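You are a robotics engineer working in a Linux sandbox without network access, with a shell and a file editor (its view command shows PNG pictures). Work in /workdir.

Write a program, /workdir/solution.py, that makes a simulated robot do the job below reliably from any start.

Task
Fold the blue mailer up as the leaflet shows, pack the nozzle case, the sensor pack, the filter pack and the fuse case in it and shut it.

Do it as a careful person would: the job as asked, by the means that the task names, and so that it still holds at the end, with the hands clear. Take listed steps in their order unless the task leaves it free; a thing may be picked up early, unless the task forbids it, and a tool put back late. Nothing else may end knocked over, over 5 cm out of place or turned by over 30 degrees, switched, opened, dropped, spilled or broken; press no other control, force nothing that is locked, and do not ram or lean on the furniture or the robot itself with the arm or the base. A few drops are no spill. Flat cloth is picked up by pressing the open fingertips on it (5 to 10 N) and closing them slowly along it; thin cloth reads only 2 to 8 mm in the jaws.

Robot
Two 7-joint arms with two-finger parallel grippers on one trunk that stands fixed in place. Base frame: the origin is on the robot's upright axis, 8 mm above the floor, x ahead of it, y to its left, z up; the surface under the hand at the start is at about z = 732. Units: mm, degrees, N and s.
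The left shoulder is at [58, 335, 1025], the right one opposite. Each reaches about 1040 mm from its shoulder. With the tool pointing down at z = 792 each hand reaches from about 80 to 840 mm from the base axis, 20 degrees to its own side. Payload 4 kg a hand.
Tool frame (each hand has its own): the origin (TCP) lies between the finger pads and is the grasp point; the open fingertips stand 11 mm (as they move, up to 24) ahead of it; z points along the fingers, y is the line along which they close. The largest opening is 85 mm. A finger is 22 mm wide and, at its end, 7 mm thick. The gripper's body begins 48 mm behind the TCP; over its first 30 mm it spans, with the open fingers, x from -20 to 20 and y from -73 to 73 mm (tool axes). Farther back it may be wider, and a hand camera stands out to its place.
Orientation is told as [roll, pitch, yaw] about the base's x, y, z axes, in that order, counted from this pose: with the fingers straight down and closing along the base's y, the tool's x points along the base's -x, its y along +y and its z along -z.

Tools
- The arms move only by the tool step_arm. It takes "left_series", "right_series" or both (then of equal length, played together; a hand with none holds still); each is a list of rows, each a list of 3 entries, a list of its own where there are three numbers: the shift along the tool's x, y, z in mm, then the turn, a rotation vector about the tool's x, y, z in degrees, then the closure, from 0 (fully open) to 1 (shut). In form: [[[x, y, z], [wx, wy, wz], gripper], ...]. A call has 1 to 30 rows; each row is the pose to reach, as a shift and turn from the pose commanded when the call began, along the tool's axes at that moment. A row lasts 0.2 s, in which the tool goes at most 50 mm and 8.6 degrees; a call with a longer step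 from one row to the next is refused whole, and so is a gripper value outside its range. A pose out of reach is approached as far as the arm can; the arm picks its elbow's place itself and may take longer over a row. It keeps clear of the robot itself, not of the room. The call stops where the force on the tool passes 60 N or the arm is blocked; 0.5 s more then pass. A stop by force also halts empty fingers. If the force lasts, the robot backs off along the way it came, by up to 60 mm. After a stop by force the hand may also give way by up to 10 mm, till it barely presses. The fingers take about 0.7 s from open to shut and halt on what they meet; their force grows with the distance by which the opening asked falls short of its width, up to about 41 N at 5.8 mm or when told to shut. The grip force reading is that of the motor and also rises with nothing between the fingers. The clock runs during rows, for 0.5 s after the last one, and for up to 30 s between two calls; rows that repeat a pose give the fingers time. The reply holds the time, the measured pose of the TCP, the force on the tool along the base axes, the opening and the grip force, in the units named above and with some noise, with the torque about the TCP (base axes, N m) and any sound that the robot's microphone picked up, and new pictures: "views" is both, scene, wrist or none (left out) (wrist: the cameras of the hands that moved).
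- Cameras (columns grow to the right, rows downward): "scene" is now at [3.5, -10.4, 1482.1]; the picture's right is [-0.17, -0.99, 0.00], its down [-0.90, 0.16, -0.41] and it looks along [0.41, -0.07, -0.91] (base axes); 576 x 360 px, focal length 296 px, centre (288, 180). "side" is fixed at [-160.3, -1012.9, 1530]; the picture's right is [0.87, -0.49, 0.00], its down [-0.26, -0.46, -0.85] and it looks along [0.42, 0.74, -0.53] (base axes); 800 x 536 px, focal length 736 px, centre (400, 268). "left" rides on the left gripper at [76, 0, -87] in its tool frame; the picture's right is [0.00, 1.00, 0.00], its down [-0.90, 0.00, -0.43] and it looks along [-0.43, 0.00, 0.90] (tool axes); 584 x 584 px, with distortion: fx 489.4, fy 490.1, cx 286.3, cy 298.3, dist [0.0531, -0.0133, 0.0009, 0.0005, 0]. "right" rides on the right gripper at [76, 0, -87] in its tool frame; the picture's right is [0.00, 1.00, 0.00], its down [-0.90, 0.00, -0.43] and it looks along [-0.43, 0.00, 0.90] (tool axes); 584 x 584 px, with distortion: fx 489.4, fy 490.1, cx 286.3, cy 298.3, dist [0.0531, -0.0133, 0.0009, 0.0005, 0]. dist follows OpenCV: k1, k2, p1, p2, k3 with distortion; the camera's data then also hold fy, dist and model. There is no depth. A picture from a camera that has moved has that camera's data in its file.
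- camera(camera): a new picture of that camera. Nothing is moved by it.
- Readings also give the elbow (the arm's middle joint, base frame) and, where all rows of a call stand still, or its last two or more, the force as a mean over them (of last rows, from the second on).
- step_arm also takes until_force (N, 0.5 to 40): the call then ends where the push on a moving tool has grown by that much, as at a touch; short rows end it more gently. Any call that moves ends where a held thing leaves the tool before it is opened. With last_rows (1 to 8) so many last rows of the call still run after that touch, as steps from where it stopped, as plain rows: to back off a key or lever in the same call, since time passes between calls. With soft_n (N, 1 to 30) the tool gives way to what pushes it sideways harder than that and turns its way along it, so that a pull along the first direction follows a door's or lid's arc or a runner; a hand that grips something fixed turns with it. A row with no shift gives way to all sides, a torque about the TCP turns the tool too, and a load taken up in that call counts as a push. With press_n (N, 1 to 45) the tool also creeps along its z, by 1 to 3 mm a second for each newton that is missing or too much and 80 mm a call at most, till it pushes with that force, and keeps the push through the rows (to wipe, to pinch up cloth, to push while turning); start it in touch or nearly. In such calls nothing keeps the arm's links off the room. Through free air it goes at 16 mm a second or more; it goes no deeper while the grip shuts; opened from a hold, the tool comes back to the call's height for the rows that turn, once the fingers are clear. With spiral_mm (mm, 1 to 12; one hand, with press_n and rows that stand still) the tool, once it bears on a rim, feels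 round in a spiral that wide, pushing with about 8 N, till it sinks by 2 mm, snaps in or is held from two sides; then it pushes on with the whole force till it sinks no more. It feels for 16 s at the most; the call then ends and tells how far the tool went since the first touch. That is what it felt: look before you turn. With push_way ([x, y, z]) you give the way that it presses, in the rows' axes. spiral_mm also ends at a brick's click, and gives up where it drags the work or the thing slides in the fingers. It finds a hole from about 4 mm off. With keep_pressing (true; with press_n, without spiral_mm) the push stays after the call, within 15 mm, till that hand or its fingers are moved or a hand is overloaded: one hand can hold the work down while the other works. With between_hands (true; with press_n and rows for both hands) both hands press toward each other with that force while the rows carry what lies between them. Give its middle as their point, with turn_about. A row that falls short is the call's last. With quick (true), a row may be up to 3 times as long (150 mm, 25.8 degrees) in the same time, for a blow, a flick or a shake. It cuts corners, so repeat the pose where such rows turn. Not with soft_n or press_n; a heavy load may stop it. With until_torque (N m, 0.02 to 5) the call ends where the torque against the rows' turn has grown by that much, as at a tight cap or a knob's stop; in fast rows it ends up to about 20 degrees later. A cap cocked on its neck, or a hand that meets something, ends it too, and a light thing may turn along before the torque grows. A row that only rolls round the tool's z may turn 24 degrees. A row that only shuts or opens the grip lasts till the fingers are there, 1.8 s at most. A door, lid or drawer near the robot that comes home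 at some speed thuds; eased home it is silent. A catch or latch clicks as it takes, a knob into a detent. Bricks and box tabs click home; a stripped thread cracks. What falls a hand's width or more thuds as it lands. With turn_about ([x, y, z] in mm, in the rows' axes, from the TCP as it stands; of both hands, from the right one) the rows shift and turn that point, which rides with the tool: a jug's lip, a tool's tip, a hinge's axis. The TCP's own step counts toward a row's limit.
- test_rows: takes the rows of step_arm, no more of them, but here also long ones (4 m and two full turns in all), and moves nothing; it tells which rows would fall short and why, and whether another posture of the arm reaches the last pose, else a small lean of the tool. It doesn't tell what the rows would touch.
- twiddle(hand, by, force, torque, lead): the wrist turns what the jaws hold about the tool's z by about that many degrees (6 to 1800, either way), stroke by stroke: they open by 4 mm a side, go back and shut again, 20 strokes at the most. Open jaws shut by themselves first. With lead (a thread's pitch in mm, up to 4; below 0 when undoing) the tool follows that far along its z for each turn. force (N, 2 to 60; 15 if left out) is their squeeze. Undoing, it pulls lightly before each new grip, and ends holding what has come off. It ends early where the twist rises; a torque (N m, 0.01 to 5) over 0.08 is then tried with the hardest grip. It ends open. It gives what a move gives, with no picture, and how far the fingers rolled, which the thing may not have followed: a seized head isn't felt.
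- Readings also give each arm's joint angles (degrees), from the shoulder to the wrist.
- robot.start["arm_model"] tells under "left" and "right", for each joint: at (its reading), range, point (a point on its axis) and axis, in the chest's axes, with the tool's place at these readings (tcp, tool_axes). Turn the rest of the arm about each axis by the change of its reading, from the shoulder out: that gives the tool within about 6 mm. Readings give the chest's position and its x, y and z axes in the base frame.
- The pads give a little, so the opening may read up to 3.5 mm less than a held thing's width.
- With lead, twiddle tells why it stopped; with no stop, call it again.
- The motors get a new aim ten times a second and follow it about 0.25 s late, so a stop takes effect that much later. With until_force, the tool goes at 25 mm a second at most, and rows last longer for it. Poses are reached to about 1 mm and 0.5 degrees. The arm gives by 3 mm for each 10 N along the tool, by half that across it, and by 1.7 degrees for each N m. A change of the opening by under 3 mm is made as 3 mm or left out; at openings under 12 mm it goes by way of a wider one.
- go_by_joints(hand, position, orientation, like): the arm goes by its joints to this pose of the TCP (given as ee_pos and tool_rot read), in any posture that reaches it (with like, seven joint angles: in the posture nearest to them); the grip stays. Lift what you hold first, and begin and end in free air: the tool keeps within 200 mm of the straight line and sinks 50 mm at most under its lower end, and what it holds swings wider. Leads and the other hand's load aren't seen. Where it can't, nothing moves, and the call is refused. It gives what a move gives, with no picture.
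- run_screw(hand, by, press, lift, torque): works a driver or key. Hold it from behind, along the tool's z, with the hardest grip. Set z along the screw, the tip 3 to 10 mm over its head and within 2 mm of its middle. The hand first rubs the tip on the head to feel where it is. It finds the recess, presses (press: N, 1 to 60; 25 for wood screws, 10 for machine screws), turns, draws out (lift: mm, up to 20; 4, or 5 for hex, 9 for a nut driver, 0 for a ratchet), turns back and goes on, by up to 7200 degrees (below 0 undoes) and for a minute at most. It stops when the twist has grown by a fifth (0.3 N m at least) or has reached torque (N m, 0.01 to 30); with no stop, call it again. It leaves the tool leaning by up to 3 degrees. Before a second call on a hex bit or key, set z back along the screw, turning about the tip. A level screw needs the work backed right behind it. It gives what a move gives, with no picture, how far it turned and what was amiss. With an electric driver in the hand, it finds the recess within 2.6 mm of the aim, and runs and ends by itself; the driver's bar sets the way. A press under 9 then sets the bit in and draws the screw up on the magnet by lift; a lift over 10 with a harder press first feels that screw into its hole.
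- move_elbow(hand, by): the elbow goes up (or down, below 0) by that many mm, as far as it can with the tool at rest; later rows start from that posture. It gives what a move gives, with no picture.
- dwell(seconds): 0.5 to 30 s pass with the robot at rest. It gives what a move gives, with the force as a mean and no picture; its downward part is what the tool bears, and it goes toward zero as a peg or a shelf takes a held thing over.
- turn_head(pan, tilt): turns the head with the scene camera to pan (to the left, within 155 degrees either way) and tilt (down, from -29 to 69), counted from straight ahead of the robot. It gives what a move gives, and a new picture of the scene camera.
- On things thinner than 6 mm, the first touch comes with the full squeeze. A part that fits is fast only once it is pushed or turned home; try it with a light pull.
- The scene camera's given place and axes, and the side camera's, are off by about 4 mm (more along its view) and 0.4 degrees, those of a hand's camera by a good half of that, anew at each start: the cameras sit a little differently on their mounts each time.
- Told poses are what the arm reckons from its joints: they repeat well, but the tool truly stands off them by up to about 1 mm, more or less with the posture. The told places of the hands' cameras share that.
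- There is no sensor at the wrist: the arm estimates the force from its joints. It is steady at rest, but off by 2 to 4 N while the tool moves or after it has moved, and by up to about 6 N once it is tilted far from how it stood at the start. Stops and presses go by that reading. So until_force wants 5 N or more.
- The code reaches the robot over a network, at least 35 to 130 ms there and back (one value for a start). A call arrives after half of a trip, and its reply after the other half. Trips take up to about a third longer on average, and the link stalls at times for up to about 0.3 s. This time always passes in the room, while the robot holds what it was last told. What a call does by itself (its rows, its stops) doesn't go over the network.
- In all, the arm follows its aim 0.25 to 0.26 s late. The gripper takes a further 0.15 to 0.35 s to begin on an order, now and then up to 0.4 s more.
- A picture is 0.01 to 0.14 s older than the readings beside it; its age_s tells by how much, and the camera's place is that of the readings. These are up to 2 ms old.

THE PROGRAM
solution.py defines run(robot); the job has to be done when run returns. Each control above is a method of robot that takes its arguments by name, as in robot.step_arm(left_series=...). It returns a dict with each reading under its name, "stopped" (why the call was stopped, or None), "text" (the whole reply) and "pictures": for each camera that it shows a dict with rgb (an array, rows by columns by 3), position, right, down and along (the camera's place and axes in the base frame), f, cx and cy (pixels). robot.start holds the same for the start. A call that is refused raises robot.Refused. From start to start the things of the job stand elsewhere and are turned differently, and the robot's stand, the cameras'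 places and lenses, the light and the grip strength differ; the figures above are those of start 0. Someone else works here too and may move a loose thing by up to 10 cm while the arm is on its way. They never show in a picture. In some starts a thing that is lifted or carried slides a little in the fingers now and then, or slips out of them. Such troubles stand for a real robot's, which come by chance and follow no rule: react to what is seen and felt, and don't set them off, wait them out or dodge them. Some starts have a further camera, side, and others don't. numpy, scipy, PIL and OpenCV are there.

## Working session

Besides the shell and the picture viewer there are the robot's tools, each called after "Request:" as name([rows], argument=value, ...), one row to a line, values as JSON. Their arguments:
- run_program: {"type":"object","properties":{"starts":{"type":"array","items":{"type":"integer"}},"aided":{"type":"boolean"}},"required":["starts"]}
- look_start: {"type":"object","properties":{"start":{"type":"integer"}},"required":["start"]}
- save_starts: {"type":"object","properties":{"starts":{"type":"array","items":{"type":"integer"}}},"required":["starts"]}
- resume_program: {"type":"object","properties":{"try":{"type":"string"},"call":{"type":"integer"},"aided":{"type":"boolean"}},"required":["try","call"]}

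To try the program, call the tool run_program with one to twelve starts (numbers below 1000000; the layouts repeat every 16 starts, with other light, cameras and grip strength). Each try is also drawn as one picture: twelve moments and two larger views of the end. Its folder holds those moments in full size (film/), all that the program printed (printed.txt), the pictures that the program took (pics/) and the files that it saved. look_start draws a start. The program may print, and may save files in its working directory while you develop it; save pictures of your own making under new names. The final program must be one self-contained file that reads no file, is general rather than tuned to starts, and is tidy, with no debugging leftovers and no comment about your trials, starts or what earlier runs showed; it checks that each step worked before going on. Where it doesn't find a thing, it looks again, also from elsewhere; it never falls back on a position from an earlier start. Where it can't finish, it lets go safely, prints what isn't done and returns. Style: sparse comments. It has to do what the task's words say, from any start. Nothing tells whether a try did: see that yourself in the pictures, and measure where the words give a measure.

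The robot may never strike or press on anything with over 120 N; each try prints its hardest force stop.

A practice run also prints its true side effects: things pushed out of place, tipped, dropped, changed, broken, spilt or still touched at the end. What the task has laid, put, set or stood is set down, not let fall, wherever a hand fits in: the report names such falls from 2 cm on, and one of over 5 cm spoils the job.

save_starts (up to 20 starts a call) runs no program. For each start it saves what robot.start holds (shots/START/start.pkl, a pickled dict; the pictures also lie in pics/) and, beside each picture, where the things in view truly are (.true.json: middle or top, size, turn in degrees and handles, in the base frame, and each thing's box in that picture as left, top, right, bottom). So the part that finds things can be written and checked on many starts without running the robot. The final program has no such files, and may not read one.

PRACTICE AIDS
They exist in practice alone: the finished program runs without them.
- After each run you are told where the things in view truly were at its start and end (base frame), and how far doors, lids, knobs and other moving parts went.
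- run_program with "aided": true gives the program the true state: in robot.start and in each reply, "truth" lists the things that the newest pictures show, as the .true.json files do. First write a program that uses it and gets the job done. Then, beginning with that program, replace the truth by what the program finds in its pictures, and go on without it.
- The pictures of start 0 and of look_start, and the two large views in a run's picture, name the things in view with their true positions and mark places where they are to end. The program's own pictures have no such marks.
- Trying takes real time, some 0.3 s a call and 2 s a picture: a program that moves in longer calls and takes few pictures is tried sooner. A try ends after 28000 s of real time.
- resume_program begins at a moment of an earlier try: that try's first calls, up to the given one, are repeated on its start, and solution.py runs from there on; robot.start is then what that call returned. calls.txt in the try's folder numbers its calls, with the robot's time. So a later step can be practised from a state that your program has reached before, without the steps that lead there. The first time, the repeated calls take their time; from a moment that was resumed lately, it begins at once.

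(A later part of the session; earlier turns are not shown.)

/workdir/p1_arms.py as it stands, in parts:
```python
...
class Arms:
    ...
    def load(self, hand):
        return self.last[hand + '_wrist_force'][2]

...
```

View /workdir/v/m1.png

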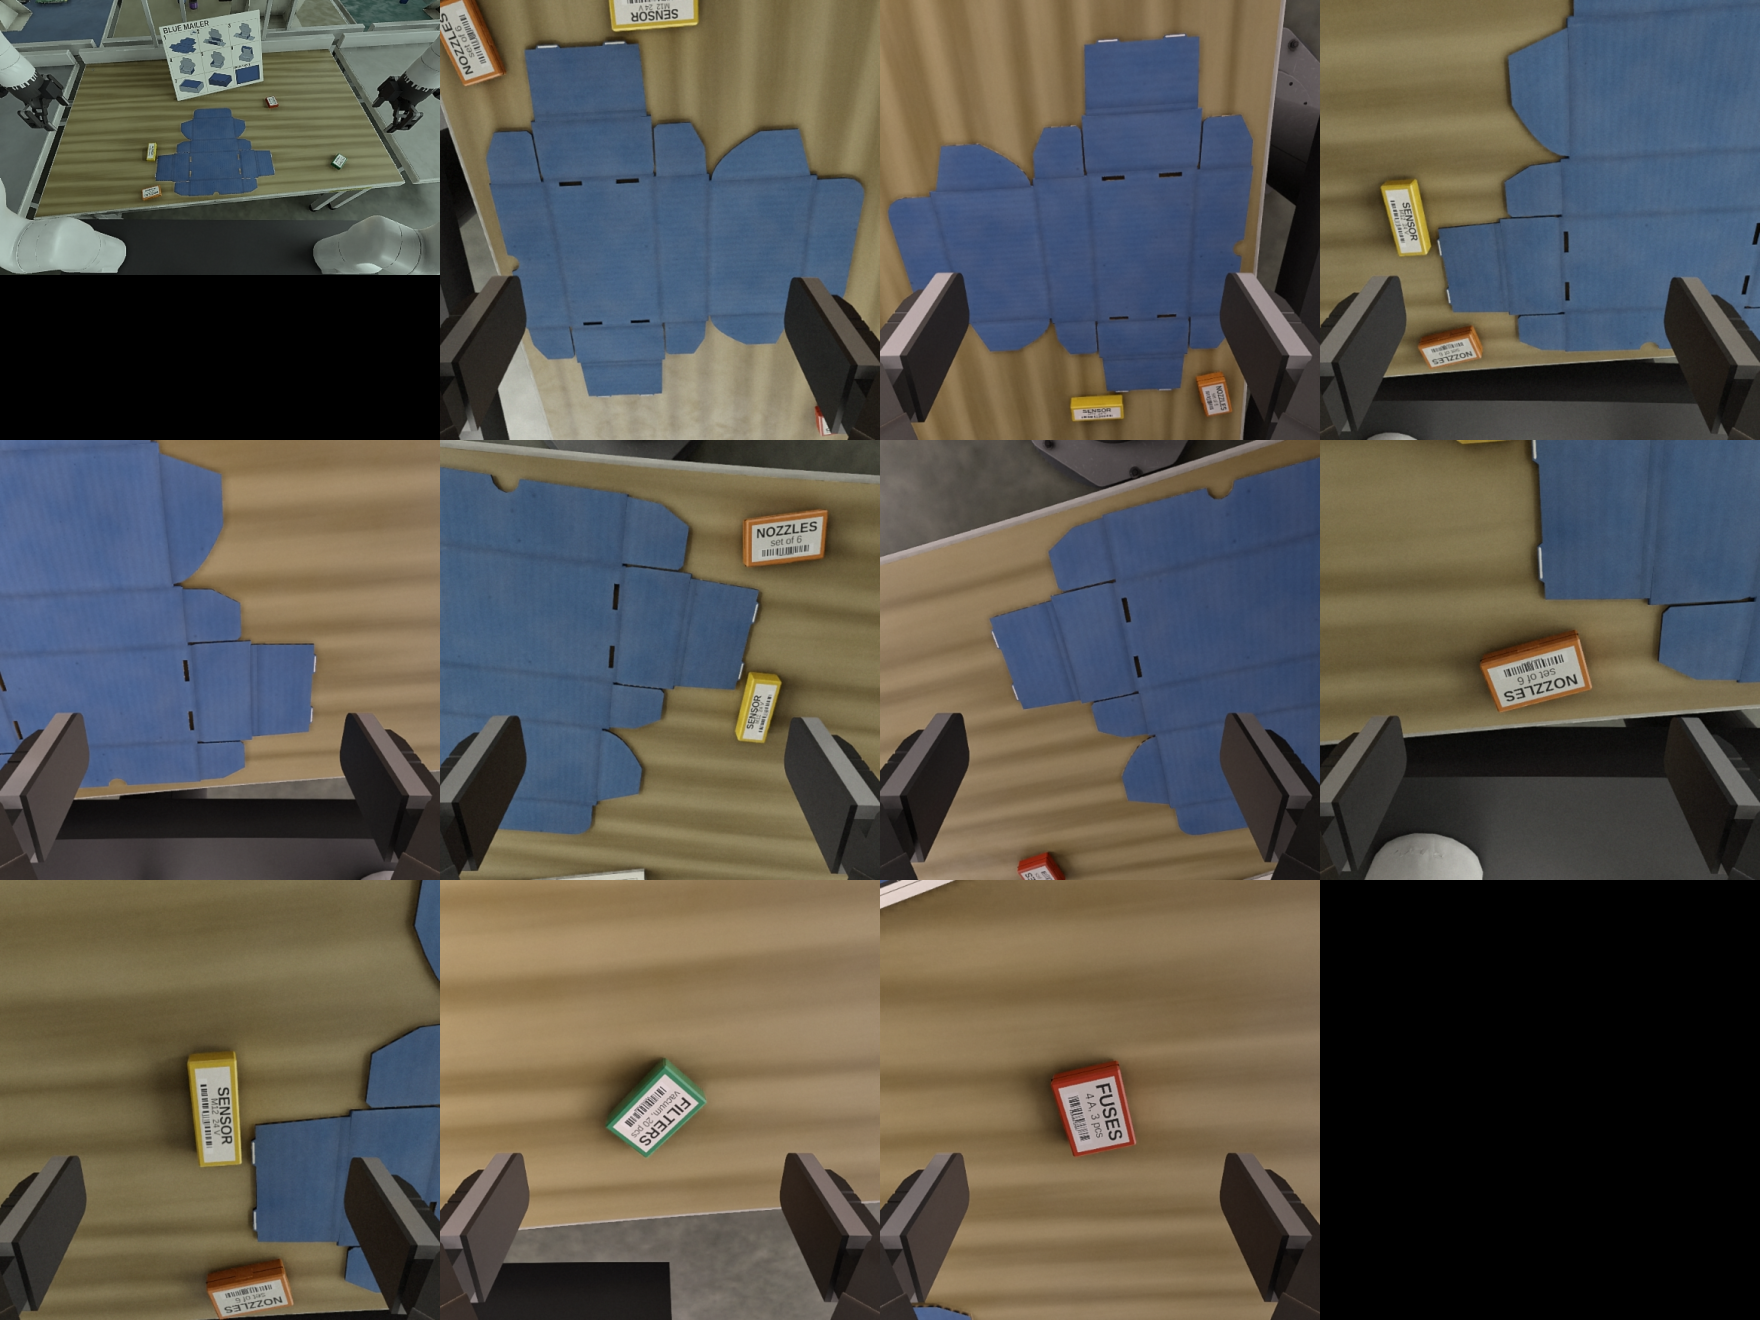

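View /workdir/v/m2.png

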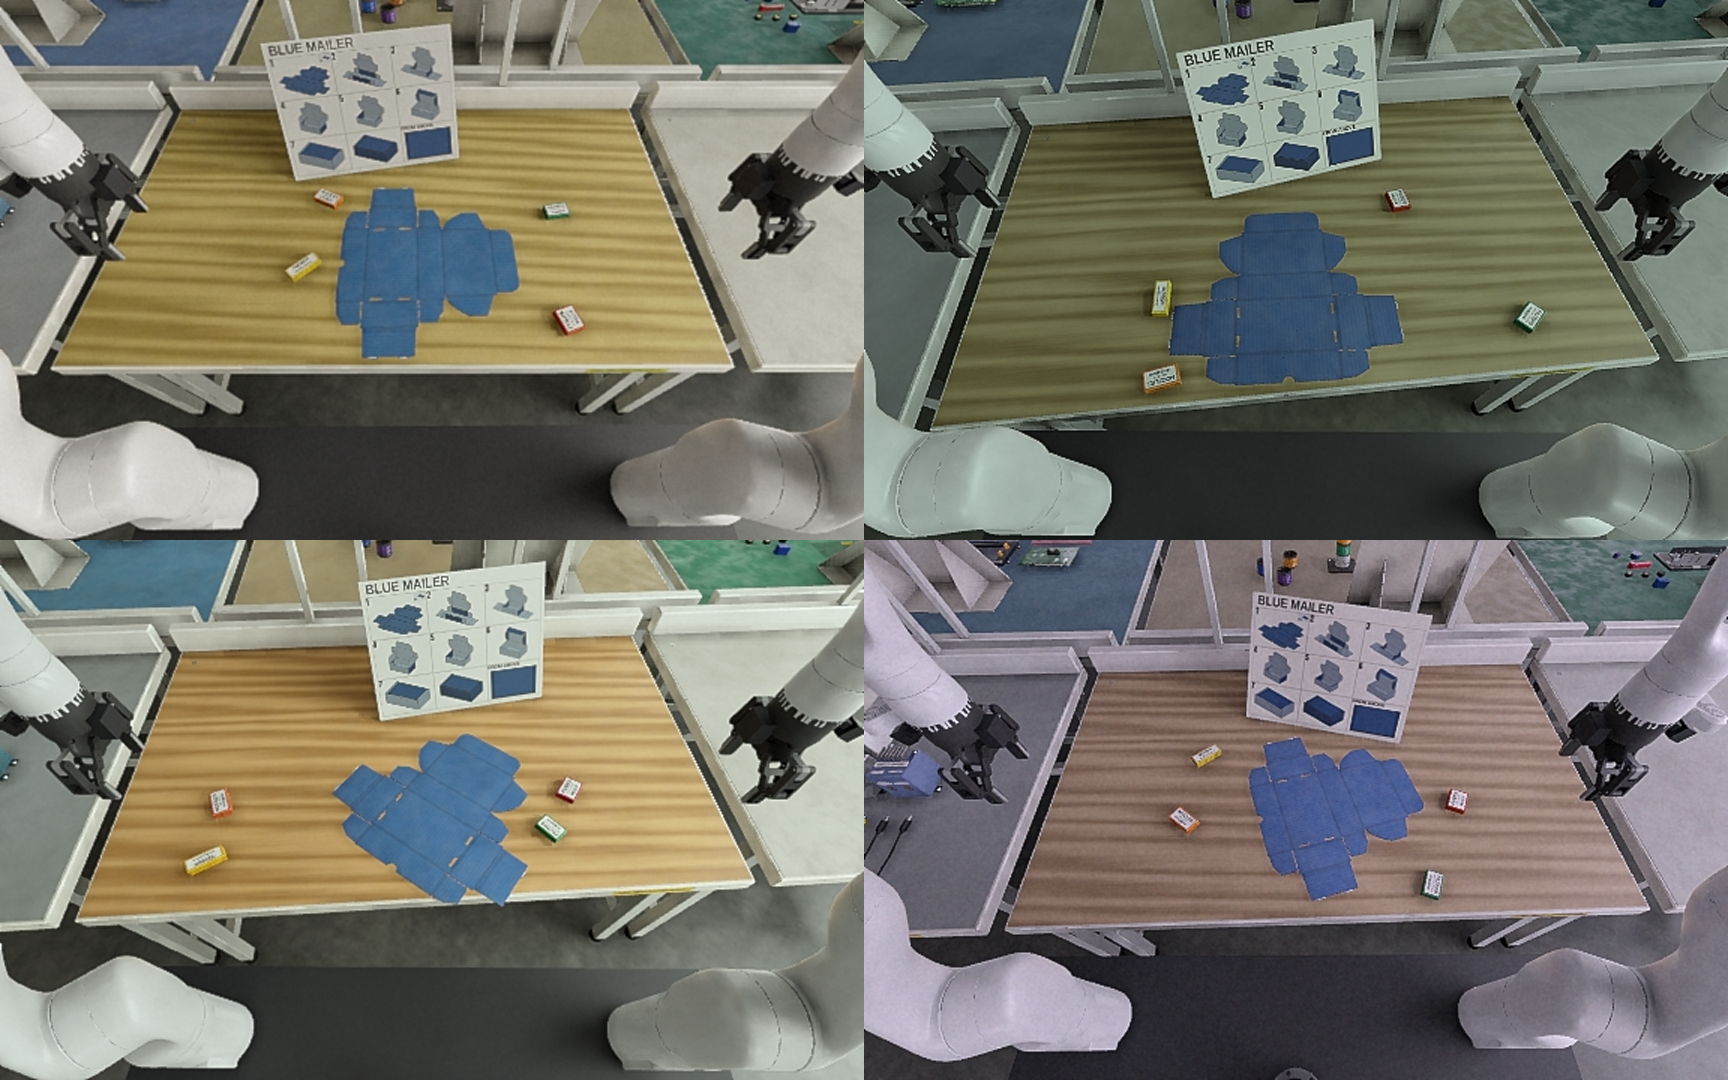

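```bash
cd /workdir && cat > c1.py <<'E'
import pickle,numpy as np,cv2
S={s:pickle.load(open(f'runs/052_start{s}/shots.pkl','rb')) for s in (2,3,5,13)}
tag,c,p,t,r=S[2][0]; print({k:v for k,v in p.items() if k!='rgb'}); print(S[2][1][2].keys())
for k,v in t.items(): print(k,v)
import glob
for s in range(16):
    st=pickle.load(open(f'shots/{s}/start.pkl','rb'))
    print(s,[(c,p['rgb'].shape[:2],round(p['f']),'dist' in p and np.round(p['dist'][:2],2).tolist()) for c,p in st['pictures'].items() if c!='side'])
E
python3 c1.py | cut -c1-330
```

```text
{'position': array([  13.5,    0. , 1490.6]), 'right': array([ 3.e-04, -1.e+00,  0.e+00]), 'down': array([-8.483e-01, -2.000e-04, -5.295e-01]), 'along': array([ 5.295e-01,  1.000e-04, -8.483e-01]), 'f': 285.9, 'cx': 288.0, 'cy': 180.0, 'age_s': 0.02}
dict_keys(['position', 'right', 'down', 'along', 'f', 'cx', 'cy', 'fy', 'dist', 'model', 'age_s', 'rgb'])
blue mailer {'name': 'blue mailer', 'centre': [360.0, 19.0, 739.0], 'size': [196.0, 113.0, 3.0], 'yaw': -87.0, 'tilt': 0, 'foot_top_z': [738.0, 741.0]}
nozzle case {'name': 'nozzle case', 'centre': [252.0, 238.0, 746.0], 'size': [62.0, 36.0, 16.0], 'yaw': 107.0, 'tilt': 0, 'foot_top_z': [738.0, 754.0]}
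inside {'name': 'blue mailer inside', 'top': [364.0, 19.0, 741.0], 'size': [152.0, 86.0], 'yaw': -87.0}
sensor pack {'name': 'sensor pack', 'centre': [412.0, 265.0, 746.0], 'size': [72.0, 28.0, 17.0], 'yaw': -176.0, 'tilt': 0, 'foot_top_z': [738.0, 755.0]}
filter pack {'name': 'filter pack', 'centre': [374.0, -448.0, 746.0], 'size': [56.0, 36.0, 16.0], 'yaw': 138.0, 'tilt': 0, 'foot_top_z': [738.0, 754.0]}
fuse case {'name': 'fuse case', 'centre': [668.0, -231.0, 746.0], 'size': [54.0, 42.0, 16.0], 'yaw': -166.0, 'tilt': 0, 'foot_top_z': [738.0, 754.0]}
left inner wall {'name': 'blue mailer left inner wall', 'centre': [349.0, 209.0, 739.0], 'handles': [[348.0, 229.0, 739.0]], 'moves': 'turns', 'axis': [1.0, 0.06, 0.0], 'pivot': [351.0, 181.0, 739.0], 'now': 0.0, 'shut_open': [90.0, 0.0]}
left wall top {'name': 'blue mailer left wall top', 'centre': [351.0, 177.0, 739.0], 'moves': 'turns', 'axis': [1.0, 0.06, 0.0], 'pivot': [351.0, 174.0, 739.0], 'now': 0.0, 'shut_open': [90.0, 0.0]}
right inner wall {'name': 'blue mailer right inner wall', 'centre': [371.0, -171.0, 739.0], 'handles': [[372.0, -191.0, 739.0]], 'moves': 'turns', 'axis': [-1.0, -0.06, 0.0], 'pivot': [369.0, -143.0, 739.0], 'now': 0.0, 'shut_open': [90.0, 0.0]}
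left outer wall {'name': 'blue mailer left outer wall', 'centre': [353.0, 146.0, 739.0], 'moves': 'turns', 'axis': [1.0, 0.06, 0.0], 'pivot': [354.0, 117.0, 739.0], 'now': -0.0, 'shut_open': [90.0, 0.0]}
left back ear {'name': 'blue mailer left back ear', 'centre': [437.0, 143.0, 739.0], 'handles': [[431.0, 163.0, 739.0]], 'moves': 'turns', 'axis': [1.0, 0.06, 0.0], 'pivot': [440.0, 119.0, 739.0], 'now': 0.0, 'shut_open': [90.0, 0.0]}
right wall top {'name': 'blue mailer right wall top', 'centre': [369.0, -140.0, 739.0], 'moves': 'turns', 'axis': [-1.0, -0.06, 0.0], 'pivot': [369.0, -136.0, 739.0], 'now': 0.0, 'shut_open': [90.0, 0.0]}
left lid wing {'name': 'blue mailer left lid wing', 'centre': [523.0, 136.0, 739.0], 'handles': [[534.0, 156.0, 739.0]], 'moves': 'turns', 'axis': [1.0, 0.06, 0.0], 'pivot': [521.0, 115.0, 739.0], 'now': 0.0, 'shut_open': [90.0, 0.0]}
left front ear {'name': 'blue mailer left front ear', 'centre': [269.0, 134.0, 739.0], 'handles': [[272.0, 153.0, 739.0]], 'moves': 'turns', 'axis': [1.0, 0.06, 0.0], 'pivot': [269.0, 109.0, 739.0], 'now': -0.0, 'shut_open': [90.0, 0.0]}
right outer wall {'name': 'blue mailer right outer wall', 'centre': [367.0, -108.0, 739.0], 'moves': 'turns', 'axis': [-1.0, -0.06, 0.0], 'pivot': [366.0, -79.0, 739.0], 'now': -0.0, 'shut_open': [90.0, 0.0]}
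0 [('scene', (360, 576), 296, False), ('right', (584, 584), 489, [0.05, -0.01]), ('left', (584, 584), 489, [0.05, -0.01])]
1 [('scene', (360, 576), 220, False), ('right', (584, 584), 489, [0.05, -0.01]), ('left', (584, 584), 489, [0.05, -0.01])]
2 [('scene', (360, 576), 286, False), ('right', (584, 584), 489, [0.05, -0.01]), ('left', (584, 584), 489, [0.05, -0.01])]
3 [('scene', (360, 576), 277, False), ('right', (584, 584), 489, [0.05, -0.01]), ('left', (584, 584), 489, [0.05, -0.01])]
4 [('scene', (360, 576), 277, False), ('right', (584, 584), 489, [0.05, -0.01]), ('left', (584, 584), 489, [0.05, -0.01])]
5 [('scene', (360, 576), 253, False), ('right', (584, 584), 489, [0.05, -0.01]), ('left', (584, 584), 489, [0.05, -0.01])]
6 [('scene', (360, 576), 222, False), ('right', (584, 584), 489, [0.05, -0.01]), ('left', (584, 584), 489, [0.05, -0.01])]
7 [('scene', (360, 576), 258, False), ('right', (584, 584), 489, [0.05, -0.01]), ('left', (584, 584), 489, [0.05, -0.01])]
8 [('scene', (360, 576), 230, False), ('right', (584, 584), 489, [0.05, -0.01]), ('left', (584, 584), 489, [0.05, -0.01])]
9 [('scene', (360, 576), 235, False), ('right', (584, 584), 489, [0.05, -0.01]), ('left', (584, 584), 489, [0.05, -0.01])]
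10 [('scene', (360, 576), 251, False), ('right', (584, 584), 489, [0.05, -0.01]), ('left', (584, 584), 489, [0.05, -0.01])]
11 [('scene', (360, 576), 232, False), ('right', (584, 584), 489, [0.05, -0.01]), ('left', (584, 584), 489, [0.05, -0.01])]
12 [('scene', (360, 576), 260, False), ('right', (584, 584), 489, [0.05, -0.01]), ('left', (584, 584), 489, [0.05, -0.01])]
13 [('scene', (360, 576), 271, False), ('right', (584, 584), 489, [0.05, -0.01]), ('left', (584, 584), 489, [0.05, -0.01])]
14 [('scene', (360, 576), 294, False), ('right', (584, 584), 489, [0.05, -0.01]), ('left', (584, 584), 489, [0.05, -0.01])]
15 [('scene', (360, 576), 226, False), ('right', (584, 584), 489, [0.05, -0.01]), ('left', (584, 584), 489, [0.05, -0.01])]
```

Request:
run_program(starts=[1,4,7,8,9,15], aided=true)

```text
start 1: the program crashed; ended at 3 s after 1 calls; force stops 0; side effects: none; picture: runs/053_start1/film.png
truly, at the start (base frame, mm): blue mailer middle [376.0, -106.0, 743.0], turned -56.0 degrees; nozzle case middle [346.0, 289.0, 749.0], turned -134.0 degrees; blue mailer inside top [380.0, -104.0, 744.0], turned -56.0 degrees; sensor pack middle [596.0, 182.0, 750.0], turned -180.0 degrees; filter pack middle [285.0, -460.0, 749.0], turned 57.0 degrees; fuse case middle [288.0, -335.0, 749.0], turned 86.0 degrees; blue mailer right inner wall middle [483.0, -264.0, 743.0], turned to 0.0 degrees (shut 90.0, open 0.0); blue mailer tuck flap middle [582.0, 33.0, 743.0], turned to -0.0 degrees (shut 90.0, open 0.0); blue mailer right wall top middle [465.0, -238.0, 743.0], turned to 0.0 degrees (shut 90.0, open 0.0); blue mailer left lid wing middle [457.0, 78.0, 743.0], turned to 0.0 degrees (shut 90.0, open 0.0); blue mailer lid middle [516.0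, -12.0, 743.0], turned to -0.0 degrees (shut 90.0, open 0.0); blue mailer right outer wall middle [447.0, -211.0, 743.0], turned to -0.0 degrees (shut 90.0, open 0.0); blue mailer right front ear middle [374.0, -252.0, 743.0], turned to -0.0 degrees (shut 90.0, open 0.0); blue mailer left back ear middle [379.0, 40.0, 743.0], turned to 0.0 degrees (shut 90.0, open 0.0); blue mailer right back ear middle [513.0, -158.0, 743.0], turned to 0.0 degrees (shut 90.0, open 0.0); blue mailer back wall middle [447.0, -58.0, 743.0], turned to -0.0 degrees (shut 90.0, open 0.0)
truly, at the end (base frame, mm): blue mailer middle [376.0, -106.0, 743.0], turned -56.0 degrees; nozzle case middle [346.0, 289.0, 749.0], turned -134.0 degrees; blue mailer inside top [380.0, -104.0, 744.0], turned -56.0 degrees; sensor pack middle [596.0, 182.0, 750.0], turned -180.0 degrees; filter pack middle [285.0, -460.0, 749.0], turned 57.0 degrees; fuse case middle [288.0, -335.0, 749.0], turned 86.0 degrees; blue mailer right inner wall middle [483.0, -264.0, 743.0], turned to 0.0 degrees (shut 90.0, open 0.0); blue mailer right wall top middle [465.0, -238.0, 743.0], turned to 0.0 degrees (shut 90.0, open 0.0); blue mailer left lid wing middle [457.0, 78.0, 743.0], turned to 0.0 degrees (shut 90.0, open 0.0); blue mailer right front ear middle [374.0, -252.0, 743.0], turned to -0.0 degrees (shut 90.0, open 0.0); blue mailer right outer wall middle [447.0, -211.0, 743.0], turned to -0.0 degrees (shut 90.0, open 0.0); blue mailer tuck flap middle [582.0, 33.0, 743.0], turned to -0.0 degrees (shut 90.0, open 0.0); blue mailer left back ear middle [379.0, 40.0, 743.0], turned to 0.0 degrees (shut 90.0, open 0.0); blue mailer right back ear middle [513.0, -158.0, 743.0], turned to 0.0 degrees (shut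 90.0, open 0.0); blue mailer lid middle [516.0, -12.0, 743.0], turned to -0.0 degrees (shut 90.0, open 0.0); blue mailer back wall middle [447.0, -58.0, 743.0], turned to -0.0 degrees (shut 90.0, open 0.0)
truly, parts that move: blue mailer right inner wall turns from 90 (shut) to 0 (open) degrees: 0 at the start, 0 to 0 on the way, 0 at the end; blue mailer tuck flap turns from 90 (shut) to 0 (open) degrees: -0 at the start, -0 to -0 on the way, -0 at the end; blue mailer right wall top turns from 90 (shut) to 0 (open) degrees: 0 at the start, 0 to 0 on the way, 0 at the end; blue mailer left lid wing turns from 90 (shut) to 0 (open) degrees: 0 at the start, 0 to 0 on the way, 0 at the end; blue mailer lid turns from 90 (shut) to 0 (open) degrees: -0 at the start, -0 to -0 on the way, -0 at the end; blue mailer right outer wall turns from 90 (shut) to 0 (open) degrees: -0 at the start, -0 to -0 on the way, -0 at the end; blue mailer right front ear turns from 90 (shut) to 0 (open) degrees: -0 at the start, -0 to -0 on the way, -0 at the end; blue mailer left back ear turns from 90 (shut) to 0 (open) degrees: 0 at the start, 0 to 0 on the way, 0 at the end
Traceback (most recent call last):
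  File "solution.py", line 167, in run
    A.go({h:[Pose([400,-470*SIDE[h],980],grip_axes(-90*SIDE[h]),85)] for h in HANDS})
    ~~~~^^^^^^^^^^^^^^^^^^^^^^^^^^^^^^^^^^^^^^^^^^^^^^^^^^^^^^^^^^^^^^^^^^^^^^^^^^^^^
  File "solution.py", line 159, in go
    self.play(paths)
    ~~~~~~~~~^^^^^^^
  File "solution.py", line 145, in play
    raise Setback(self.last['stopped'] or 'a pose is out of reach')
<run_path>.Setback: a pose is out of reach

start 4: the program crashed; ended at 3 s after 1 calls; force stops 0; side effects: none; picture: runs/053_start4/film.png
truly, at the start (base frame, mm): blue mailer middle [511.0, 222.0, 735.0], turned -174.0 degrees; nozzle case middle [335.0, 392.0, 742.0], turned 86.0 degrees; blue mailer inside top [512.0, 218.0, 737.0], turned -174.0 degrees; sensor pack middle [400.0, 384.0, 742.0], turned -79.0 degrees; filter pack middle [336.0, 89.0, 742.0], turned -86.0 degrees; fuse case middle [372.0, -98.0, 742.0], turned 74.0 degrees; blue mailer right lid wing middle [423.0, 41.0, 735.0], turned to 0.0 degrees (shut 90.0, open 0.0); blue mailer right back ear middle [402.0, 125.0, 735.0], turned to 0.0 degrees (shut 90.0, open 0.0); blue mailer lid middle [530.0, 54.0, 735.0], turned to -0.0 degrees (shut 90.0, open 0.0); blue mailer tuck flap middle [539.0, -25.0, 735.0], turned to -0.0 degrees (shut 90.0, open 0.0); blue mailer front wall middle [502.0, 306.0, 735.0], turned to 0.0 degrees (shut 90.0, open 0.0); blue mailer back wall middle [521.0, 137.0, 735.0], turned to -0.0 degrees (shut 90.0, open 0.0); blue mailer right wall top middle [353.0, 204.0, 735.0], turned to 0.0 degrees (shut 90.0, open 0.0); blue mailer right inner wall middle [322.0, 201.0, 735.0], turned to 0.0 degrees (shut 90.0, open 0.0); blue mailer right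 outer wall middle [385.0, 208.0, 735.0], turned to -0.0 degrees (shut 90.0, open 0.0); blue mailer left front ear middle [621.0, 318.0, 735.0], turned to -0.0 degrees (shut 90.0, open 0.0)
truly, at the end (base frame, mm): blue mailer middle [511.0, 222.0, 735.0], turned -174.0 degrees; nozzle case middle [335.0, 392.0, 742.0], turned 86.0 degrees; blue mailer inside top [512.0, 218.0, 737.0], turned -174.0 degrees; sensor pack middle [400.0, 384.0, 742.0], turned -79.0 degrees; filter pack middle [336.0, 89.0, 742.0], turned -86.0 degrees; fuse case middle [372.0, -98.0, 742.0], turned 74.0 degrees; blue mailer front wall middle [502.0, 306.0, 735.0], turned to 0.0 degrees (shut 90.0, open 0.0); blue mailer right lid wing middle [423.0, 41.0, 735.0], turned to 0.0 degrees (shut 90.0, open 0.0); blue mailer tuck flap middle [539.0, -25.0, 735.0], turned to -0.0 degrees (shut 90.0, open 0.0); blue mailer right front ear middle [383.0, 292.0, 735.0], turned to -0.0 degrees (shut 90.0, open 0.0); blue mailer left front ear middle [621.0, 318.0, 735.0], turned to -0.0 degrees (shut 90.0, open 0.0); blue mailer lid middle [530.0, 54.0, 735.0], turned to -0.0 degrees (shut 90.0, open 0.0); blue mailer right back ear middle [402.0, 125.0, 735.0], turned to 0.0 degrees (shut 90.0, open 0.0); blue mailer right outer wall middle [385.0, 208.0, 735.0], turned to -0.0 degrees (shut 90.0, open 0.0); blue mailer left outer wall middle [638.0, 236.0, 735.0], turned to -0.0 degrees (shut 90.0, open 0.0); blue mailer back wall middle [521.0, 137.0, 735.0], turned to -0.0 degrees (shut 90.0, open 0.0)
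truly, parts that move: blue mailer right lid wing turns from 90 (shut) to 0 (open) degrees: 0 at the start, 0 to 0 on the way, 0 at the end; blue mailer right back ear turns from 90 (shut) to 0 (open) degrees: 0 at the start, 0 to 0 on the way, 0 at the end; blue mailer lid turns from 90 (shut) to 0 (open) degrees: -0 at the start, -0 to -0 on the way, -0 at the end; blue mailer tuck flap turns from 90 (shut) to 0 (open) degrees: -0 at the start, -0 to -0 on the way, -0 at the end; blue mailer front wall turns from 90 (shut) to 0 (open) degrees: 0 at the start, 0 to 0 on the way, 0 at the end; blue mailer back wall turns from 90 (shut) to 0 (open) degrees: -0 at the start, -0 to -0 on the way, -0 at the end; blue mailer right wall top turns from 90 (shut) to 0 (open) degrees: 0 at the start, 0 to 0 on the way, 0 at the end; blue mailer right inner wall turns from 90 (shut) to 0 (open) degrees: 0 at the start, 0 to 0 on the way, 0 at the end
Traceback (most recent call last):
  File "solution.py", line 167, in run
    A.go({h:[Pose([400,-470*SIDE[h],980],grip_axes(-90*SIDE[h]),85)] for h in HANDS})
    ~~~~^^^^^^^^^^^^^^^^^^^^^^^^^^^^^^^^^^^^^^^^^^^^^^^^^^^^^^^^^^^^^^^^^^^^^^^^^^^^^
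  File "solution.py", line 159, in go
    self.play(paths)
    ~~~~~~~~~^^^^^^^
  File "solution.py", line 145, in play
    raise Setback(self.last['stopped'] or 'a pose is out of reach')
<run_path>.Setback: a pose is out of reach

start 7: the program ran to its end; ended at 35 s after 22 calls; force stops 0; side effects: none; picture: runs/053_start7/film.png
truly, at the start (base frame, mm): blue mailer middle [430.0, -36.0, 740.0], turned -120.0 degrees; nozzle case middle [390.0, 212.0, 746.0], turned 78.0 degrees; blue mailer inside top [434.0, -38.0, 741.0], turned -120.0 degrees; sensor pack middle [555.0, 188.0, 747.0], turned -166.0 degrees; filter pack middle [361.0, -426.0, 746.0], turned 179.0 degrees; fuse case middle [363.0, -313.0, 746.0], turned -44.0 degrees; blue mailer left inner wall middle [526.0, 128.0, 740.0], turned to 0.0 degrees (shut 90.0, open 0.0); blue mailer left wall top middle [510.0, 101.0, 740.0], turned to 0.0 degrees (shut 90.0, open 0.0); blue mailer left outer wall middle [494.0, 74.0, 740.0], turned to -0.0 degrees (shut 90.0, open 0.0); blue mailer left back ear middle [563.0, 26.0, 740.0], turned to 0.0 degrees (shut 90.0, open 0.0); blue mailer left front ear middle [418.0, 110.0, 740.0], turned to -0.0 degrees (shut 90.0, open 0.0); blue mailer left lid wing middle [631.0, -28.0, 740.0], turned to 0.0 degrees (shut 90.0, open 0.0); blue mailer back wall middle [504.0, -79.0, 740.0], turned to -0.0 degrees (shut 90.0, open 0.0); blue mailer front wall middle [357.0, 7.0, 740.0], turned to 0.0 degrees (shut 90.0, open 0.0); blue mailer right lid wing middle [523.0, -214.0, 740.0], turned to 0.0 degrees (shut 90.0, open 0.0); blue mailer right back ear middle [443.0, -182.0, 740.0], turned to 0.0 degrees (shut 90.0, open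 0.0)
truly, at the end (base frame, mm): blue mailer middle [430.0, -36.0, 740.0], turned -120.0 degrees; nozzle case middle [390.0, 212.0, 746.0], turned 78.0 degrees; blue mailer inside top [434.0, -38.0, 741.0], turned -120.0 degrees; sensor pack middle [555.0, 188.0, 747.0], turned -166.0 degrees; filter pack middle [361.0, -426.0, 746.0], turned 179.0 degrees; fuse case middle [363.0, -313.0, 746.0], turned -44.0 degrees; blue mailer left inner wall middle [526.0, 128.0, 740.0], turned to 0.0 degrees (shut 90.0, open 0.0); blue mailer left wall top middle [510.0, 101.0, 740.0], turned to 0.0 degrees (shut 90.0, open 0.0); blue mailer right inner wall middle [335.0, -200.0, 740.0], turned to 0.0 degrees (shut 90.0, open 0.0); blue mailer right back ear middle [443.0, -182.0, 740.0], turned to 0.0 degrees (shut 90.0, open 0.0); blue mailer right wall top middle [351.0, -173.0, 740.0], turned to 0.0 degrees (shut 90.0, open 0.0); blue mailer left outer wall middle [494.0, 74.0, 740.0], turned to -0.0 degrees (shut 90.0, open 0.0); blue mailer right lid wing middle [523.0, -214.0, 740.0], turned to 0.0 degrees (shut 90.0, open 0.0); blue mailer left back ear middle [563.0, 26.0, 740.0], turned to 0.0 degrees (shut 90.0, open 0.0); blue mailer right outer wall middle [367.0, -146.0, 740.0], turned to -0.0 degrees (shut 90.0, open 0.0); blue mailer left front ear middle [418.0, 110.0, 740.0], turned to -0.0 degrees (shut 90.0, open 0.0)
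truly, parts that move: blue mailer left inner wall turns from 90 (shut) to 0 (open) degrees: 0 at the start, 0 to 0 on the way, 0 at the end; blue mailer left wall top turns from 90 (shut) to 0 (open) degrees: 0 at the start, 0 to 0 on the way, 0 at the end; blue mailer left outer wall turns from 90 (shut) to 0 (open) degrees: -0 at the start, -0 to -0 on the way, -0 at the end; blue mailer left back ear turns from 90 (shut) to 0 (open) degrees: 0 at the start, 0 to 0 on the way, 0 at the end; blue mailer left front ear turns from 90 (shut) to 0 (open) degrees: -0 at the start, -0 to -0 on the way, -0 at the end; blue mailer left lid wing turns from 90 (shut) to 0 (open) degrees: 0 at the start, 0 to 0 on the way, 0 at the end; blue mailer back wall turns from 90 (shut) to 0 (open) degrees: -0 at the start, -0 to -0 on the way, -0 at the end; blue mailer front wall turns from 90 (shut) to 0 (open) degrees: 0 at the start, 0 to 0 on the way, 0 at the end
/workdir/runs/053_start7 True

start 8: the program ran to its end; ended at 36 s after 22 calls; force stops 0; side effects: none; picture: runs/053_start8/film.png
truly, at the start (base frame, mm): blue mailer middle [613.0, -193.0, 745.0], turned 84.0 degrees; nozzle case middle [374.0, 267.0, 751.0], turned -135.0 degrees; blue mailer inside top [609.0, -193.0, 746.0], turned 84.0 degrees; sensor pack middle [479.0, 301.0, 752.0], turned 118.0 degrees; filter pack middle [330.0, -300.0, 751.0], turned -45.0 degrees; fuse case middle [393.0, -434.0, 751.0], turned 176.0 degrees; blue mailer right inner wall middle [634.0, -4.0, 745.0], turned to 0.0 degrees (shut 90.0, open 0.0); blue mailer right wall top middle [630.0, -36.0, 745.0], turned to 0.0 degrees (shut 90.0, open 0.0); blue mailer left lid wing middle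 [433.0, -282.0, 745.0], turned to 0.0 degrees (shut 90.0, open 0.0); blue mailer right back ear middle [543.0, -65.0, 745.0], turned to 0.0 degrees (shut 90.0, open 0.0); blue mailer right lid wing middle [456.0, -68.0, 745.0], turned to 0.0 degrees (shut 90.0, open 0.0); blue mailer left back ear middle [517.0, -303.0, 745.0], turned to 0.0 degrees (shut 90.0, open 0.0); blue mailer right outer wall middle [627.0, -67.0, 745.0], turned to -0.0 degrees (shut 90.0, open 0.0); blue mailer lid middle [445.0, -175.0, 745.0], turned to -0.0 degrees (shut 90.0, open 0.0); blue mailer left inner wall middle [592.0, -382.0, 745.0], turned to 0.0 degrees (shut 90.0, open 0.0); blue mailer left wall top middle [595.0, -351.0, 745.0], turned to 0.0 degrees (shut 90.0, open 0.0)
truly, at the end (base frame, mm): blue mailer middle [613.0, -193.0, 745.0], turned 84.0 degrees; nozzle case middle [374.0, 267.0, 751.0], turned -135.0 degrees; blue mailer inside top [609.0, -193.0, 746.0], turned 84.0 degrees; sensor pack middle [479.0, 301.0, 752.0], turned 118.0 degrees; filter pack middle [330.0, -300.0, 751.0], turned -45.0 degrees; fuse case middle [393.0, -434.0, 751.0], turned 176.0 degrees; blue mailer left lid wing middle [433.0, -282.0, 745.0], turned to 0.0 degrees (shut 90.0, open 0.0); blue mailer left back ear middle [517.0, -303.0, 745.0], turned to 0.0 degrees (shut 90.0, open 0.0); blue mailer left inner wall middle [592.0, -382.0, 745.0], turned to 0.0 degrees (shut 90.0, open 0.0); blue mailer left wall top middle [595.0, -351.0, 745.0], turned to 0.0 degrees (shut 90.0, open 0.0); blue mailer left outer wall middle [599.0, -320.0, 745.0], turned to -0.0 degrees (shut 90.0, open 0.0); blue mailer lid middle [445.0, -175.0, 745.0], turned to -0.0 degrees (shut 90.0,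 open 0.0); blue mailer back wall middle [528.0, -184.0, 745.0], turned to -0.0 degrees (shut 90.0, open 0.0); blue mailer tuck flap middle [366.0, -166.0, 745.0], turned to -0.0 degrees (shut 90.0, open 0.0); blue mailer left front ear middle [683.0, -322.0, 745.0], turned to -0.0 degrees (shut 90.0, open 0.0); blue mailer right inner wall middle [634.0, -4.0, 745.0], turned to 0.0 degrees (shut 90.0, open 0.0)
truly, parts that move: blue mailer right inner wall turns from 90 (shut) to 0 (open) degrees: 0 at the start, 0 to 0 on the way, 0 at the end; blue mailer right wall top turns from 90 (shut) to 0 (open) degrees: 0 at the start, 0 to 0 on the way, 0 at the end; blue mailer left lid wing turns from 90 (shut) to 0 (open) degrees: 0 at the start, 0 to 0 on the way, 0 at the end; blue mailer right back ear turns from 90 (shut) to 0 (open) degrees: 0 at the start, 0 to 0 on the way, 0 at the end; blue mailer right lid wing turns from 90 (shut) to 0 (open) degrees: 0 at the start, 0 to 0 on the way, 0 at the end; blue mailer left back ear turns from 90 (shut) to 0 (open) degrees: 0 at the start, 0 to 0 on the way, 0 at the end; blue mailer right outer wall turns from 90 (shut) to 0 (open) degrees: -0 at the start, -0 to -0 on the way, -0 at the end; blue mailer lid turns from 90 (shut) to 0 (open) degrees: -0 at the start, -0 to -0 on the way, -0 at the end
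0 a pose is out of reach ['left hand out of reach, approached as far as the arm can: row 11 (row 11: joint 4 at its end (1 is at the shoulder); short by 4.0 mm and 4.0 degrees)']
/workdir/runs/053_start8 True

start 9: the program ran to its end; ended at 40 s after 22 calls; force stops 0; side effects: none; picture: runs/053_start9/film.png
truly, at the start (base frame, mm): blue mailer middle [543.0, 7.0, 732.0], turned -54.0 degrees; nozzle case middle [592.0, 297.0, 739.0], turned 178.0 degrees; blue mailer inside top [546.0, 10.0, 734.0], turned -54.0 degrees; sensor pack middle [718.0, 265.0, 739.0], turned 85.0 degrees; filter pack middle [754.0, -191.0, 739.0], turned 102.0 degrees; fuse case middle [621.0, -326.0, 739.0], turned -72.0 degrees; blue mailer left inner wall middle [431.0, 161.0, 732.0], turned to 0.0 degrees (shut 90.0, open 0.0); blue mailer left back ear middle [540.0, 154.0, 732.0], turned to 0.0 degrees (shut 90.0, open 0.0); blue mailer left wall top middle [449.0, 136.0, 732.0], turned to 0.0 degrees (shut 90.0, open 0.0); blue mailer left outer wall middle [468.0, 110.0, 732.0], turned to -0.0 degrees (shut 90.0, open 0.0); blue mailer left lid wing middle [616.0, 194.0, 732.0], turned to 0.0 degrees (shut 90.0, open 0.0); blue mailer right front ear middle [546.0, -139.0, 732.0], turned to -0.0 degrees (shut 90.0, open 0.0); blue mailer front wall middle [475.0, -43.0, 732.0], turned to 0.0 degrees (shut 90.0, open 0.0); blue mailer left front ear middle [405.0, 55.0, 732.0], turned to -0.0 degrees (shut 90.0, open 0.0); blue mailer right outer wall middle [618.0, -95.0, 732.0], turned to -0.0 degrees (shut 90.0, open 0.0); blue mailer right wall top middle [637.0, -121.0, 732.0], turned to 0.0 degrees (shut 90.0, open 0.0)
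truly, at the end (base frame, mm): blue mailer middle [543.0, 7.0, 732.0], turned -54.0 degrees; nozzle case middle [592.0, 297.0, 739.0], turned 178.0 degrees; blue mailer inside top [546.0, 10.0, 734.0], turned -54.0 degrees; sensor pack middle [718.0, 265.0, 739.0], turned 85.0 degrees; filter pack middle [754.0, -191.0, 739.0], turned 102.0 degrees; fuse case middle [621.0, -326.0, 739.0], turned -72.0 degrees; blue mailer tuck flap middle [744.0, 154.0, 732.0], turned to -0.0 degrees (shut 90.0, open 0.0); blue mailer left lid wing middle [616.0, 194.0, 732.0], turned to 0.0 degrees (shut 90.0, open 0.0); blue mailer lid middle [679.0, 107.0, 732.0], turned to -0.0 degrees (shut 90.0, open 0.0); blue mailer right inner wall middle [655.0, -146.0, 732.0], turned to 0.0 degrees (shut 90.0, open 0.0); blue mailer left back ear middle [540.0, 154.0, 732.0], turned to 0.0 degrees (shut 90.0, open 0.0); blue mailer right wall top middle [637.0, -121.0, 732.0], turned to 0.0 degrees (shut 90.0, open 0.0); blue mailer right front ear middle [546.0, -139.0, 732.0], turned to -0.0 degrees (shut 90.0, open 0.0); blue mailer back wall middle [612.0, 58.0, 732.0], turned to -0.0 degrees (shut 90.0, open 0.0); blue mailer right outer wall middle [618.0, -95.0, 732.0], turned to -0.0 degrees (shut 90.0, open 0.0); blue mailer right lid wing middle [744.0, 20.0, 732.0], turned to 0.0 degrees (shut 90.0, open 0.0)
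truly, parts that move: blue mailer left inner wall turns from 90 (shut) to 0 (open) degrees: 0 at the start, 0 to 0 on the way, 0 at the end; blue mailer left back ear turns from 90 (shut) to 0 (open) degrees: 0 at the start, 0 to 0 on the way, 0 at the end; blue mailer left wall top turns from 90 (shut) to 0 (open) degrees: 0 at the start, 0 to 0 on the way, 0 at the end; blue mailer left outer wall turns from 90 (shut) to 0 (open) degrees: -0 at the start, -0 to -0 on the way, -0 at the end; blue mailer left lid wing turns from 90 (shut) to 0 (open) degrees: 0 at the start, 0 to 0 on the way, 0 at the end; blue mailer right front ear turns from 90 (shut) to 0 (open) degrees: -0 at the start, -0 to -0 on the way, -0 at the end; blue mailer front wall turns from 90 (shut) to 0 (open) degrees: 0 at the start, 0 to 0 on the way, 0 at the end; blue mailer left front ear turns from 90 (shut) to 0 (open) degrees: -0 at the start, -0 to -0 on the way, -0 at the end
/workdir/runs/053_start9 True

start 15: the program ran to its end; ended at 35 s after 22 calls; force stops 0; side effects: none; picture: runs/053_start15/film.png
truly, at the start (base frame, mm): blue mailer middle [530.0, -27.0, 744.0], turned -130.0 degrees; nozzle case middle [427.0, 334.0, 750.0], turned -32.0 degrees; blue mailer inside top [533.0, -30.0, 745.0], turned -130.0 degrees; sensor pack middle [428.0, 240.0, 751.0], turned -134.0 degrees; filter pack middle [462.0, -331.0, 750.0], turned 120.0 degrees; fuse case middle [665.0, -325.0, 750.0], turned -69.0 degrees; blue mailer right back ear middle [516.0, -172.0, 744.0], turned to 0.0 degrees (shut 90.0, open 0.0); blue mailer right lid wing middle [589.0, -219.0, 744.0], turned to 0.0 degrees (shut 90.0, open 0.0); blue mailer right inner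 wall middle [406.0, -172.0, 744.0], turned to 0.0 degrees (shut 90.0, open 0.0); blue mailer right wall top middle [427.0, -148.0, 744.0], turned to 0.0 degrees (shut 90.0, open 0.0); blue mailer right outer wall middle [447.0, -124.0, 744.0], turned to -0.0 degrees (shut 90.0, open 0.0); blue mailer back wall middle [594.0, -82.0, 744.0], turned to -0.0 degrees (shut 90.0, open 0.0); blue mailer left front ear middle [544.0, 118.0, 744.0], turned to -0.0 degrees (shut 90.0, open 0.0); blue mailer lid middle [658.0, -136.0, 744.0], turned to -0.0 degrees (shut 90.0, open 0.0); blue mailer right front ear middle [388.0, -64.0, 744.0], turned to -0.0 degrees (shut 90.0, open 0.0); blue mailer front wall middle [465.0, 28.0, 744.0], turned to 0.0 degrees (shut 90.0, open 0.0)
truly, at the end (base frame, mm): blue mailer middle [530.0, -27.0, 744.0], turned -130.0 degrees; nozzle case middle [427.0, 334.0, 750.0], turned -32.0 degrees; blue mailer inside top [533.0, -30.0, 745.0], turned -130.0 degrees; sensor pack middle [428.0, 240.0, 751.0], turned -134.0 degrees; filter pack middle [462.0, -331.0, 750.0], turned 120.0 degrees; fuse case middle [665.0, -325.0, 750.0], turned -69.0 degrees; blue mailer tuck flap middle [719.0, -188.0, 744.0], turned to -0.0 degrees (shut 90.0, open 0.0); blue mailer left front ear middle [544.0, 118.0, 744.0], turned to -0.0 degrees (shut 90.0, open 0.0); blue mailer right lid wing middle [589.0, -219.0, 744.0], turned to 0.0 degrees (shut 90.0, open 0.0); blue mailer lid middle [658.0, -136.0, 744.0], turned to -0.0 degrees (shut 90.0, open 0.0); blue mailer front wall middle [465.0, 28.0, 744.0], turned to 0.0 degrees (shut 90.0, open 0.0); blue mailer left wall top middle [633.0, 94.0, 744.0], turned to 0.0 degrees (shut 90.0, open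 0.0); blue mailer left outer wall middle [612.0, 70.0, 744.0], turned to -0.0 degrees (shut 90.0, open 0.0); blue mailer left inner wall middle [653.0, 118.0, 744.0], turned to 0.0 degrees (shut 90.0, open 0.0); blue mailer right back ear middle [516.0, -172.0, 744.0], turned to 0.0 degrees (shut 90.0, open 0.0); blue mailer back wall middle [594.0, -82.0, 744.0], turned to -0.0 degrees (shut 90.0, open 0.0)
truly, parts that move: blue mailer right back ear turns from 90 (shut) to 0 (open) degrees: 0 at the start, 0 to 0 on the way, 0 at the end; blue mailer right lid wing turns from 90 (shut) to 0 (open) degrees: 0 at the start, 0 to 0 on the way, 0 at the end; blue mailer right inner wall turns from 90 (shut) to 0 (open) degrees: 0 at the start, 0 to 0 on the way, 0 at the end; blue mailer right wall top turns from 90 (shut) to 0 (open) degrees: 0 at the start, 0 to 0 on the way, 0 at the end; blue mailer right outer wall turns from 90 (shut) to 0 (open) degrees: -0 at the start, -0 to -0 on the way, -0 at the end; blue mailer back wall turns from 90 (shut) to 0 (open) degrees: -0 at the start, -0 to -0 on the way, -0 at the end; blue mailer left front ear turns from 90 (shut) to 0 (open) degrees: -0 at the start, -0 to -0 on the way, -0 at the end; blue mailer lid turns from 90 (shut) to 0 (open) degrees: -0 at the start, -0 to -0 on the way, -0 at the end
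/workdir/runs/053_start15 True
```

```bash
cd /workdir && cat runs/053_start1/calls.txt | cut -c1-600; cat runs/053_start4/calls.txt | cut -c1-600; cat > c1.py <<'E'
import pickle,numpy as np
for s in range(16):
    st=pickle.load(open(f'shots/{s}/start.pkl','rb'))
    print(s,*[(np.round(st[h+'_ee_pos']).astype(int).tolist(),np.round(st[h+'_tool_rot']).astype(int).tolist(),np.round(st[h+'_joint angles']).astype(int).tolist()) for h in ('left','right')])
print([ (j['range']) for j in st['arm_model']['left']['joints']] if 'joints' in st['arm_model']['left'] else st['arm_model']['left'])
E
python3 c1.py | cut -c1-1500
```

```text
1 2.8 s step_arm
1 3.0 s step_arm
0 ([522, 284, 971], [0, 0, 0], [-18, 29, -36, 88, 18, 68, 158]) ([521, -156, 985], [0, 0, 0], [-3, 34, -40, 80, 22, 74, 141])
1 ([535, 93, 1001], [0, 0, 0], [11, 36, -30, 70, 17, 79, 141]) ([505, -360, 980], [0, 0, 0], [38, 33, 67, 93, -32, 75, -145])
2 ([425, 177, 1079], [0, 0, 0], [2, 13, -27, 86, 6, 81, 151]) ([502, -209, 1022], [0, 0, 0], [-21, 34, -61, 83, 30, 81, 139])
3 ([480, 254, 1071], [0, 0, 0], [-33, 33, -75, 81, 32, 90, 140]) ([534, -101, 1016], [0, 0, 0], [9, 35, -31, 69, 17, 81, 142])
4 ([507, 556, 1012], [0, 0, 0], [-2, 31, 42, 77, -21, 79, -136]) ([375, -2, 1054], [0, 0, 0], [45, 20, -1, 80, 0, 80, 134])
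5 ([427, 171, 1061], [0, 0, 0], [-9, 17, -44, 88, 12, 79, 144]) ([489, -237, 1036], [0, 0, 0], [-23, 28, -55, 84, 23, 80, 147])
6 ([374, 37, 1052], [0, 0, 0], [32, 18, -14, 85, 4, 78, 133]) ([538, -395, 1008], [0, 0, 0], [29, 36, 65, 82, -32, 82, -144])
7 ([531, 115, 980], [0, 0, 0], [5, 36, -36, 76, 21, 75, 140]) ([489, -237, 1057], [0, 0, 0], [-26, 30, -64, 81, 27, 85, 143])
8 ([524, 146, 1021], [0, 0, 0], [-2, 33, -43, 74, 22, 80, 141]) ([418, -347, 1086], [0, 0, 0], [114, -33, 81, 94, 32, 92, 146])
9 ([480, 255, 1043], [0, 0, 0], [-14, 20, -34, 86, 11, 77, 159]) ([433, -155, 1063], [0, 0, 0], [-4, 18, -39, 86, 12, 80, 144])
10 ([493, 229, 1005], [0, 0, 0], [-18, 28, -48, 88, 21, 74, 147]) ([499, -216, 1058], [0, 0, 0], [-21, 31, -61, 78, 27, 86, 142])
11 ([509, 190, 1029], [0, 0, 0], [-10, 29, -44, 79, 20, 79, 146]) ([495, -225, 1016], [0, 0, 0], [-25, 34, -65, 85, 31, 80, 138])
12 ([499, 380, 997], [0, 0, 0], [35, 30, 65, 92, -28, 76, -146]) ([375, -33, 1050], [0, 0, 0], [38, 18, -7, 85, 2, 78, 135])
13 ([491, 232, 1058], [0, 0, 0], [-18, 25, -48, 81, 19, 82, 150]) ([494, -226, 975], [0, 0, 0], [-18, 30, -49, 91, 24, 70, 145])
14 ([498, 219, 1026], [0, 0, 0], [-21, 31, -58, 83, 27, 80, 142]) ([512, -181, 996], [0, 0, 0], [-10, 33, -48, 82, 24, 76, 141])
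15 ([433, 154, 1066], [0, 0, 0], [-3, 18, -39, 85, 12, 81, 144]) ([486, -243, 1023], [0, 0, 0], [-29, 32, -66, 87, 30, 80, 141])
{'at': [-3.23, 18.29, -39.27, 85.24, 11.62, 80.61, 143.48], 'range': [[-175.0, 175.0], [-126.0, 126.0], [-175.0, 175.0], [2.0, 145.0], [-175.0, 175.0], [-117.0, 117.0], [-175.0, 175.0]], 'point': [[60.0, 330.0, -128.4], [59.7, 335.4, 0.0], [125.3, 345.5, 199.7], [187.7, 344.0, 400.8], [349.4, 216.5, 368.0], [433.2, 154.2, 350.7], [433.1, 154.1, 183.2]], 'axis': [[0.0, 0.0, -1.0], [-0.0564, 0.9984, 0.0], [0.3134, 0.0177, 0.9495], [0.5564, 0.8068, -0.1987], [0.7929, -0.5871, -0.1634], [0.5951, 0.8037, 0.0], [-0.0002, 0.0001, -1.0]], 'slides': [False, False, False, False, False, False, False], 'tcp': [433.1, 154.1, 41.2], 'tool_axes': [[-1.0, 0.0, 0.0002], [0.0, 1.0, 0.0001], [-0.0002, 0.0001, -1.0]]}
```

```bash
cd /workdir
cat > c1.py <<'E'
import pickle,numpy as np,glob
for f in sorted(glob.glob('runs/05[23]_*/shots.pkl'))[:4]:
    S=pickle.load(open(f,'rb'))
    for tag,c,p,t,r in S[0:7:2]:
        print(f[9:16],tag,*[(np.round(r[h+'_ee_pos']).astype(int).tolist(),np.round(r[h+'_joint angles']).astype(int).tolist(),np.round(r[h+'_elbow']).astype(int).tolist()) for h in ('left','right')])
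E
python3 c1.py | cut -c1-1500; ls runs/048_start10 runs/048_start10/film runs/048_start10/pics | head -40
```

```text
runs/048_start10:
calls.txt
film
film.png
printed.txt
solution.py

runs/048_start10/film:
00_265s.png
01_265s.png
02_279s.png
03_279s.png
04_279s.png
05_279s.png
06_296s.png
07_296s.png
08_296s.png
09_296s.png
10_303s.png
11_303s.pngTraceback (most recent call last):
  File "/workdir/c1.py", line 5, in <module>
    print(f[9:16],tag,*[(np.round(r[h+'_ee_pos']).astype(int).tolist(),np.round(r[h+'_joint angles']).astype(int).tolist(),np.round(r[h+'_elbow']).astype(int).tolist()) for h in ('left','right')])
                                  ~^^^^^^^^^^^^^
KeyError: 'left_ee_pos'
ls: cannot access 'runs/048_start10/pics': No such file or directory
```

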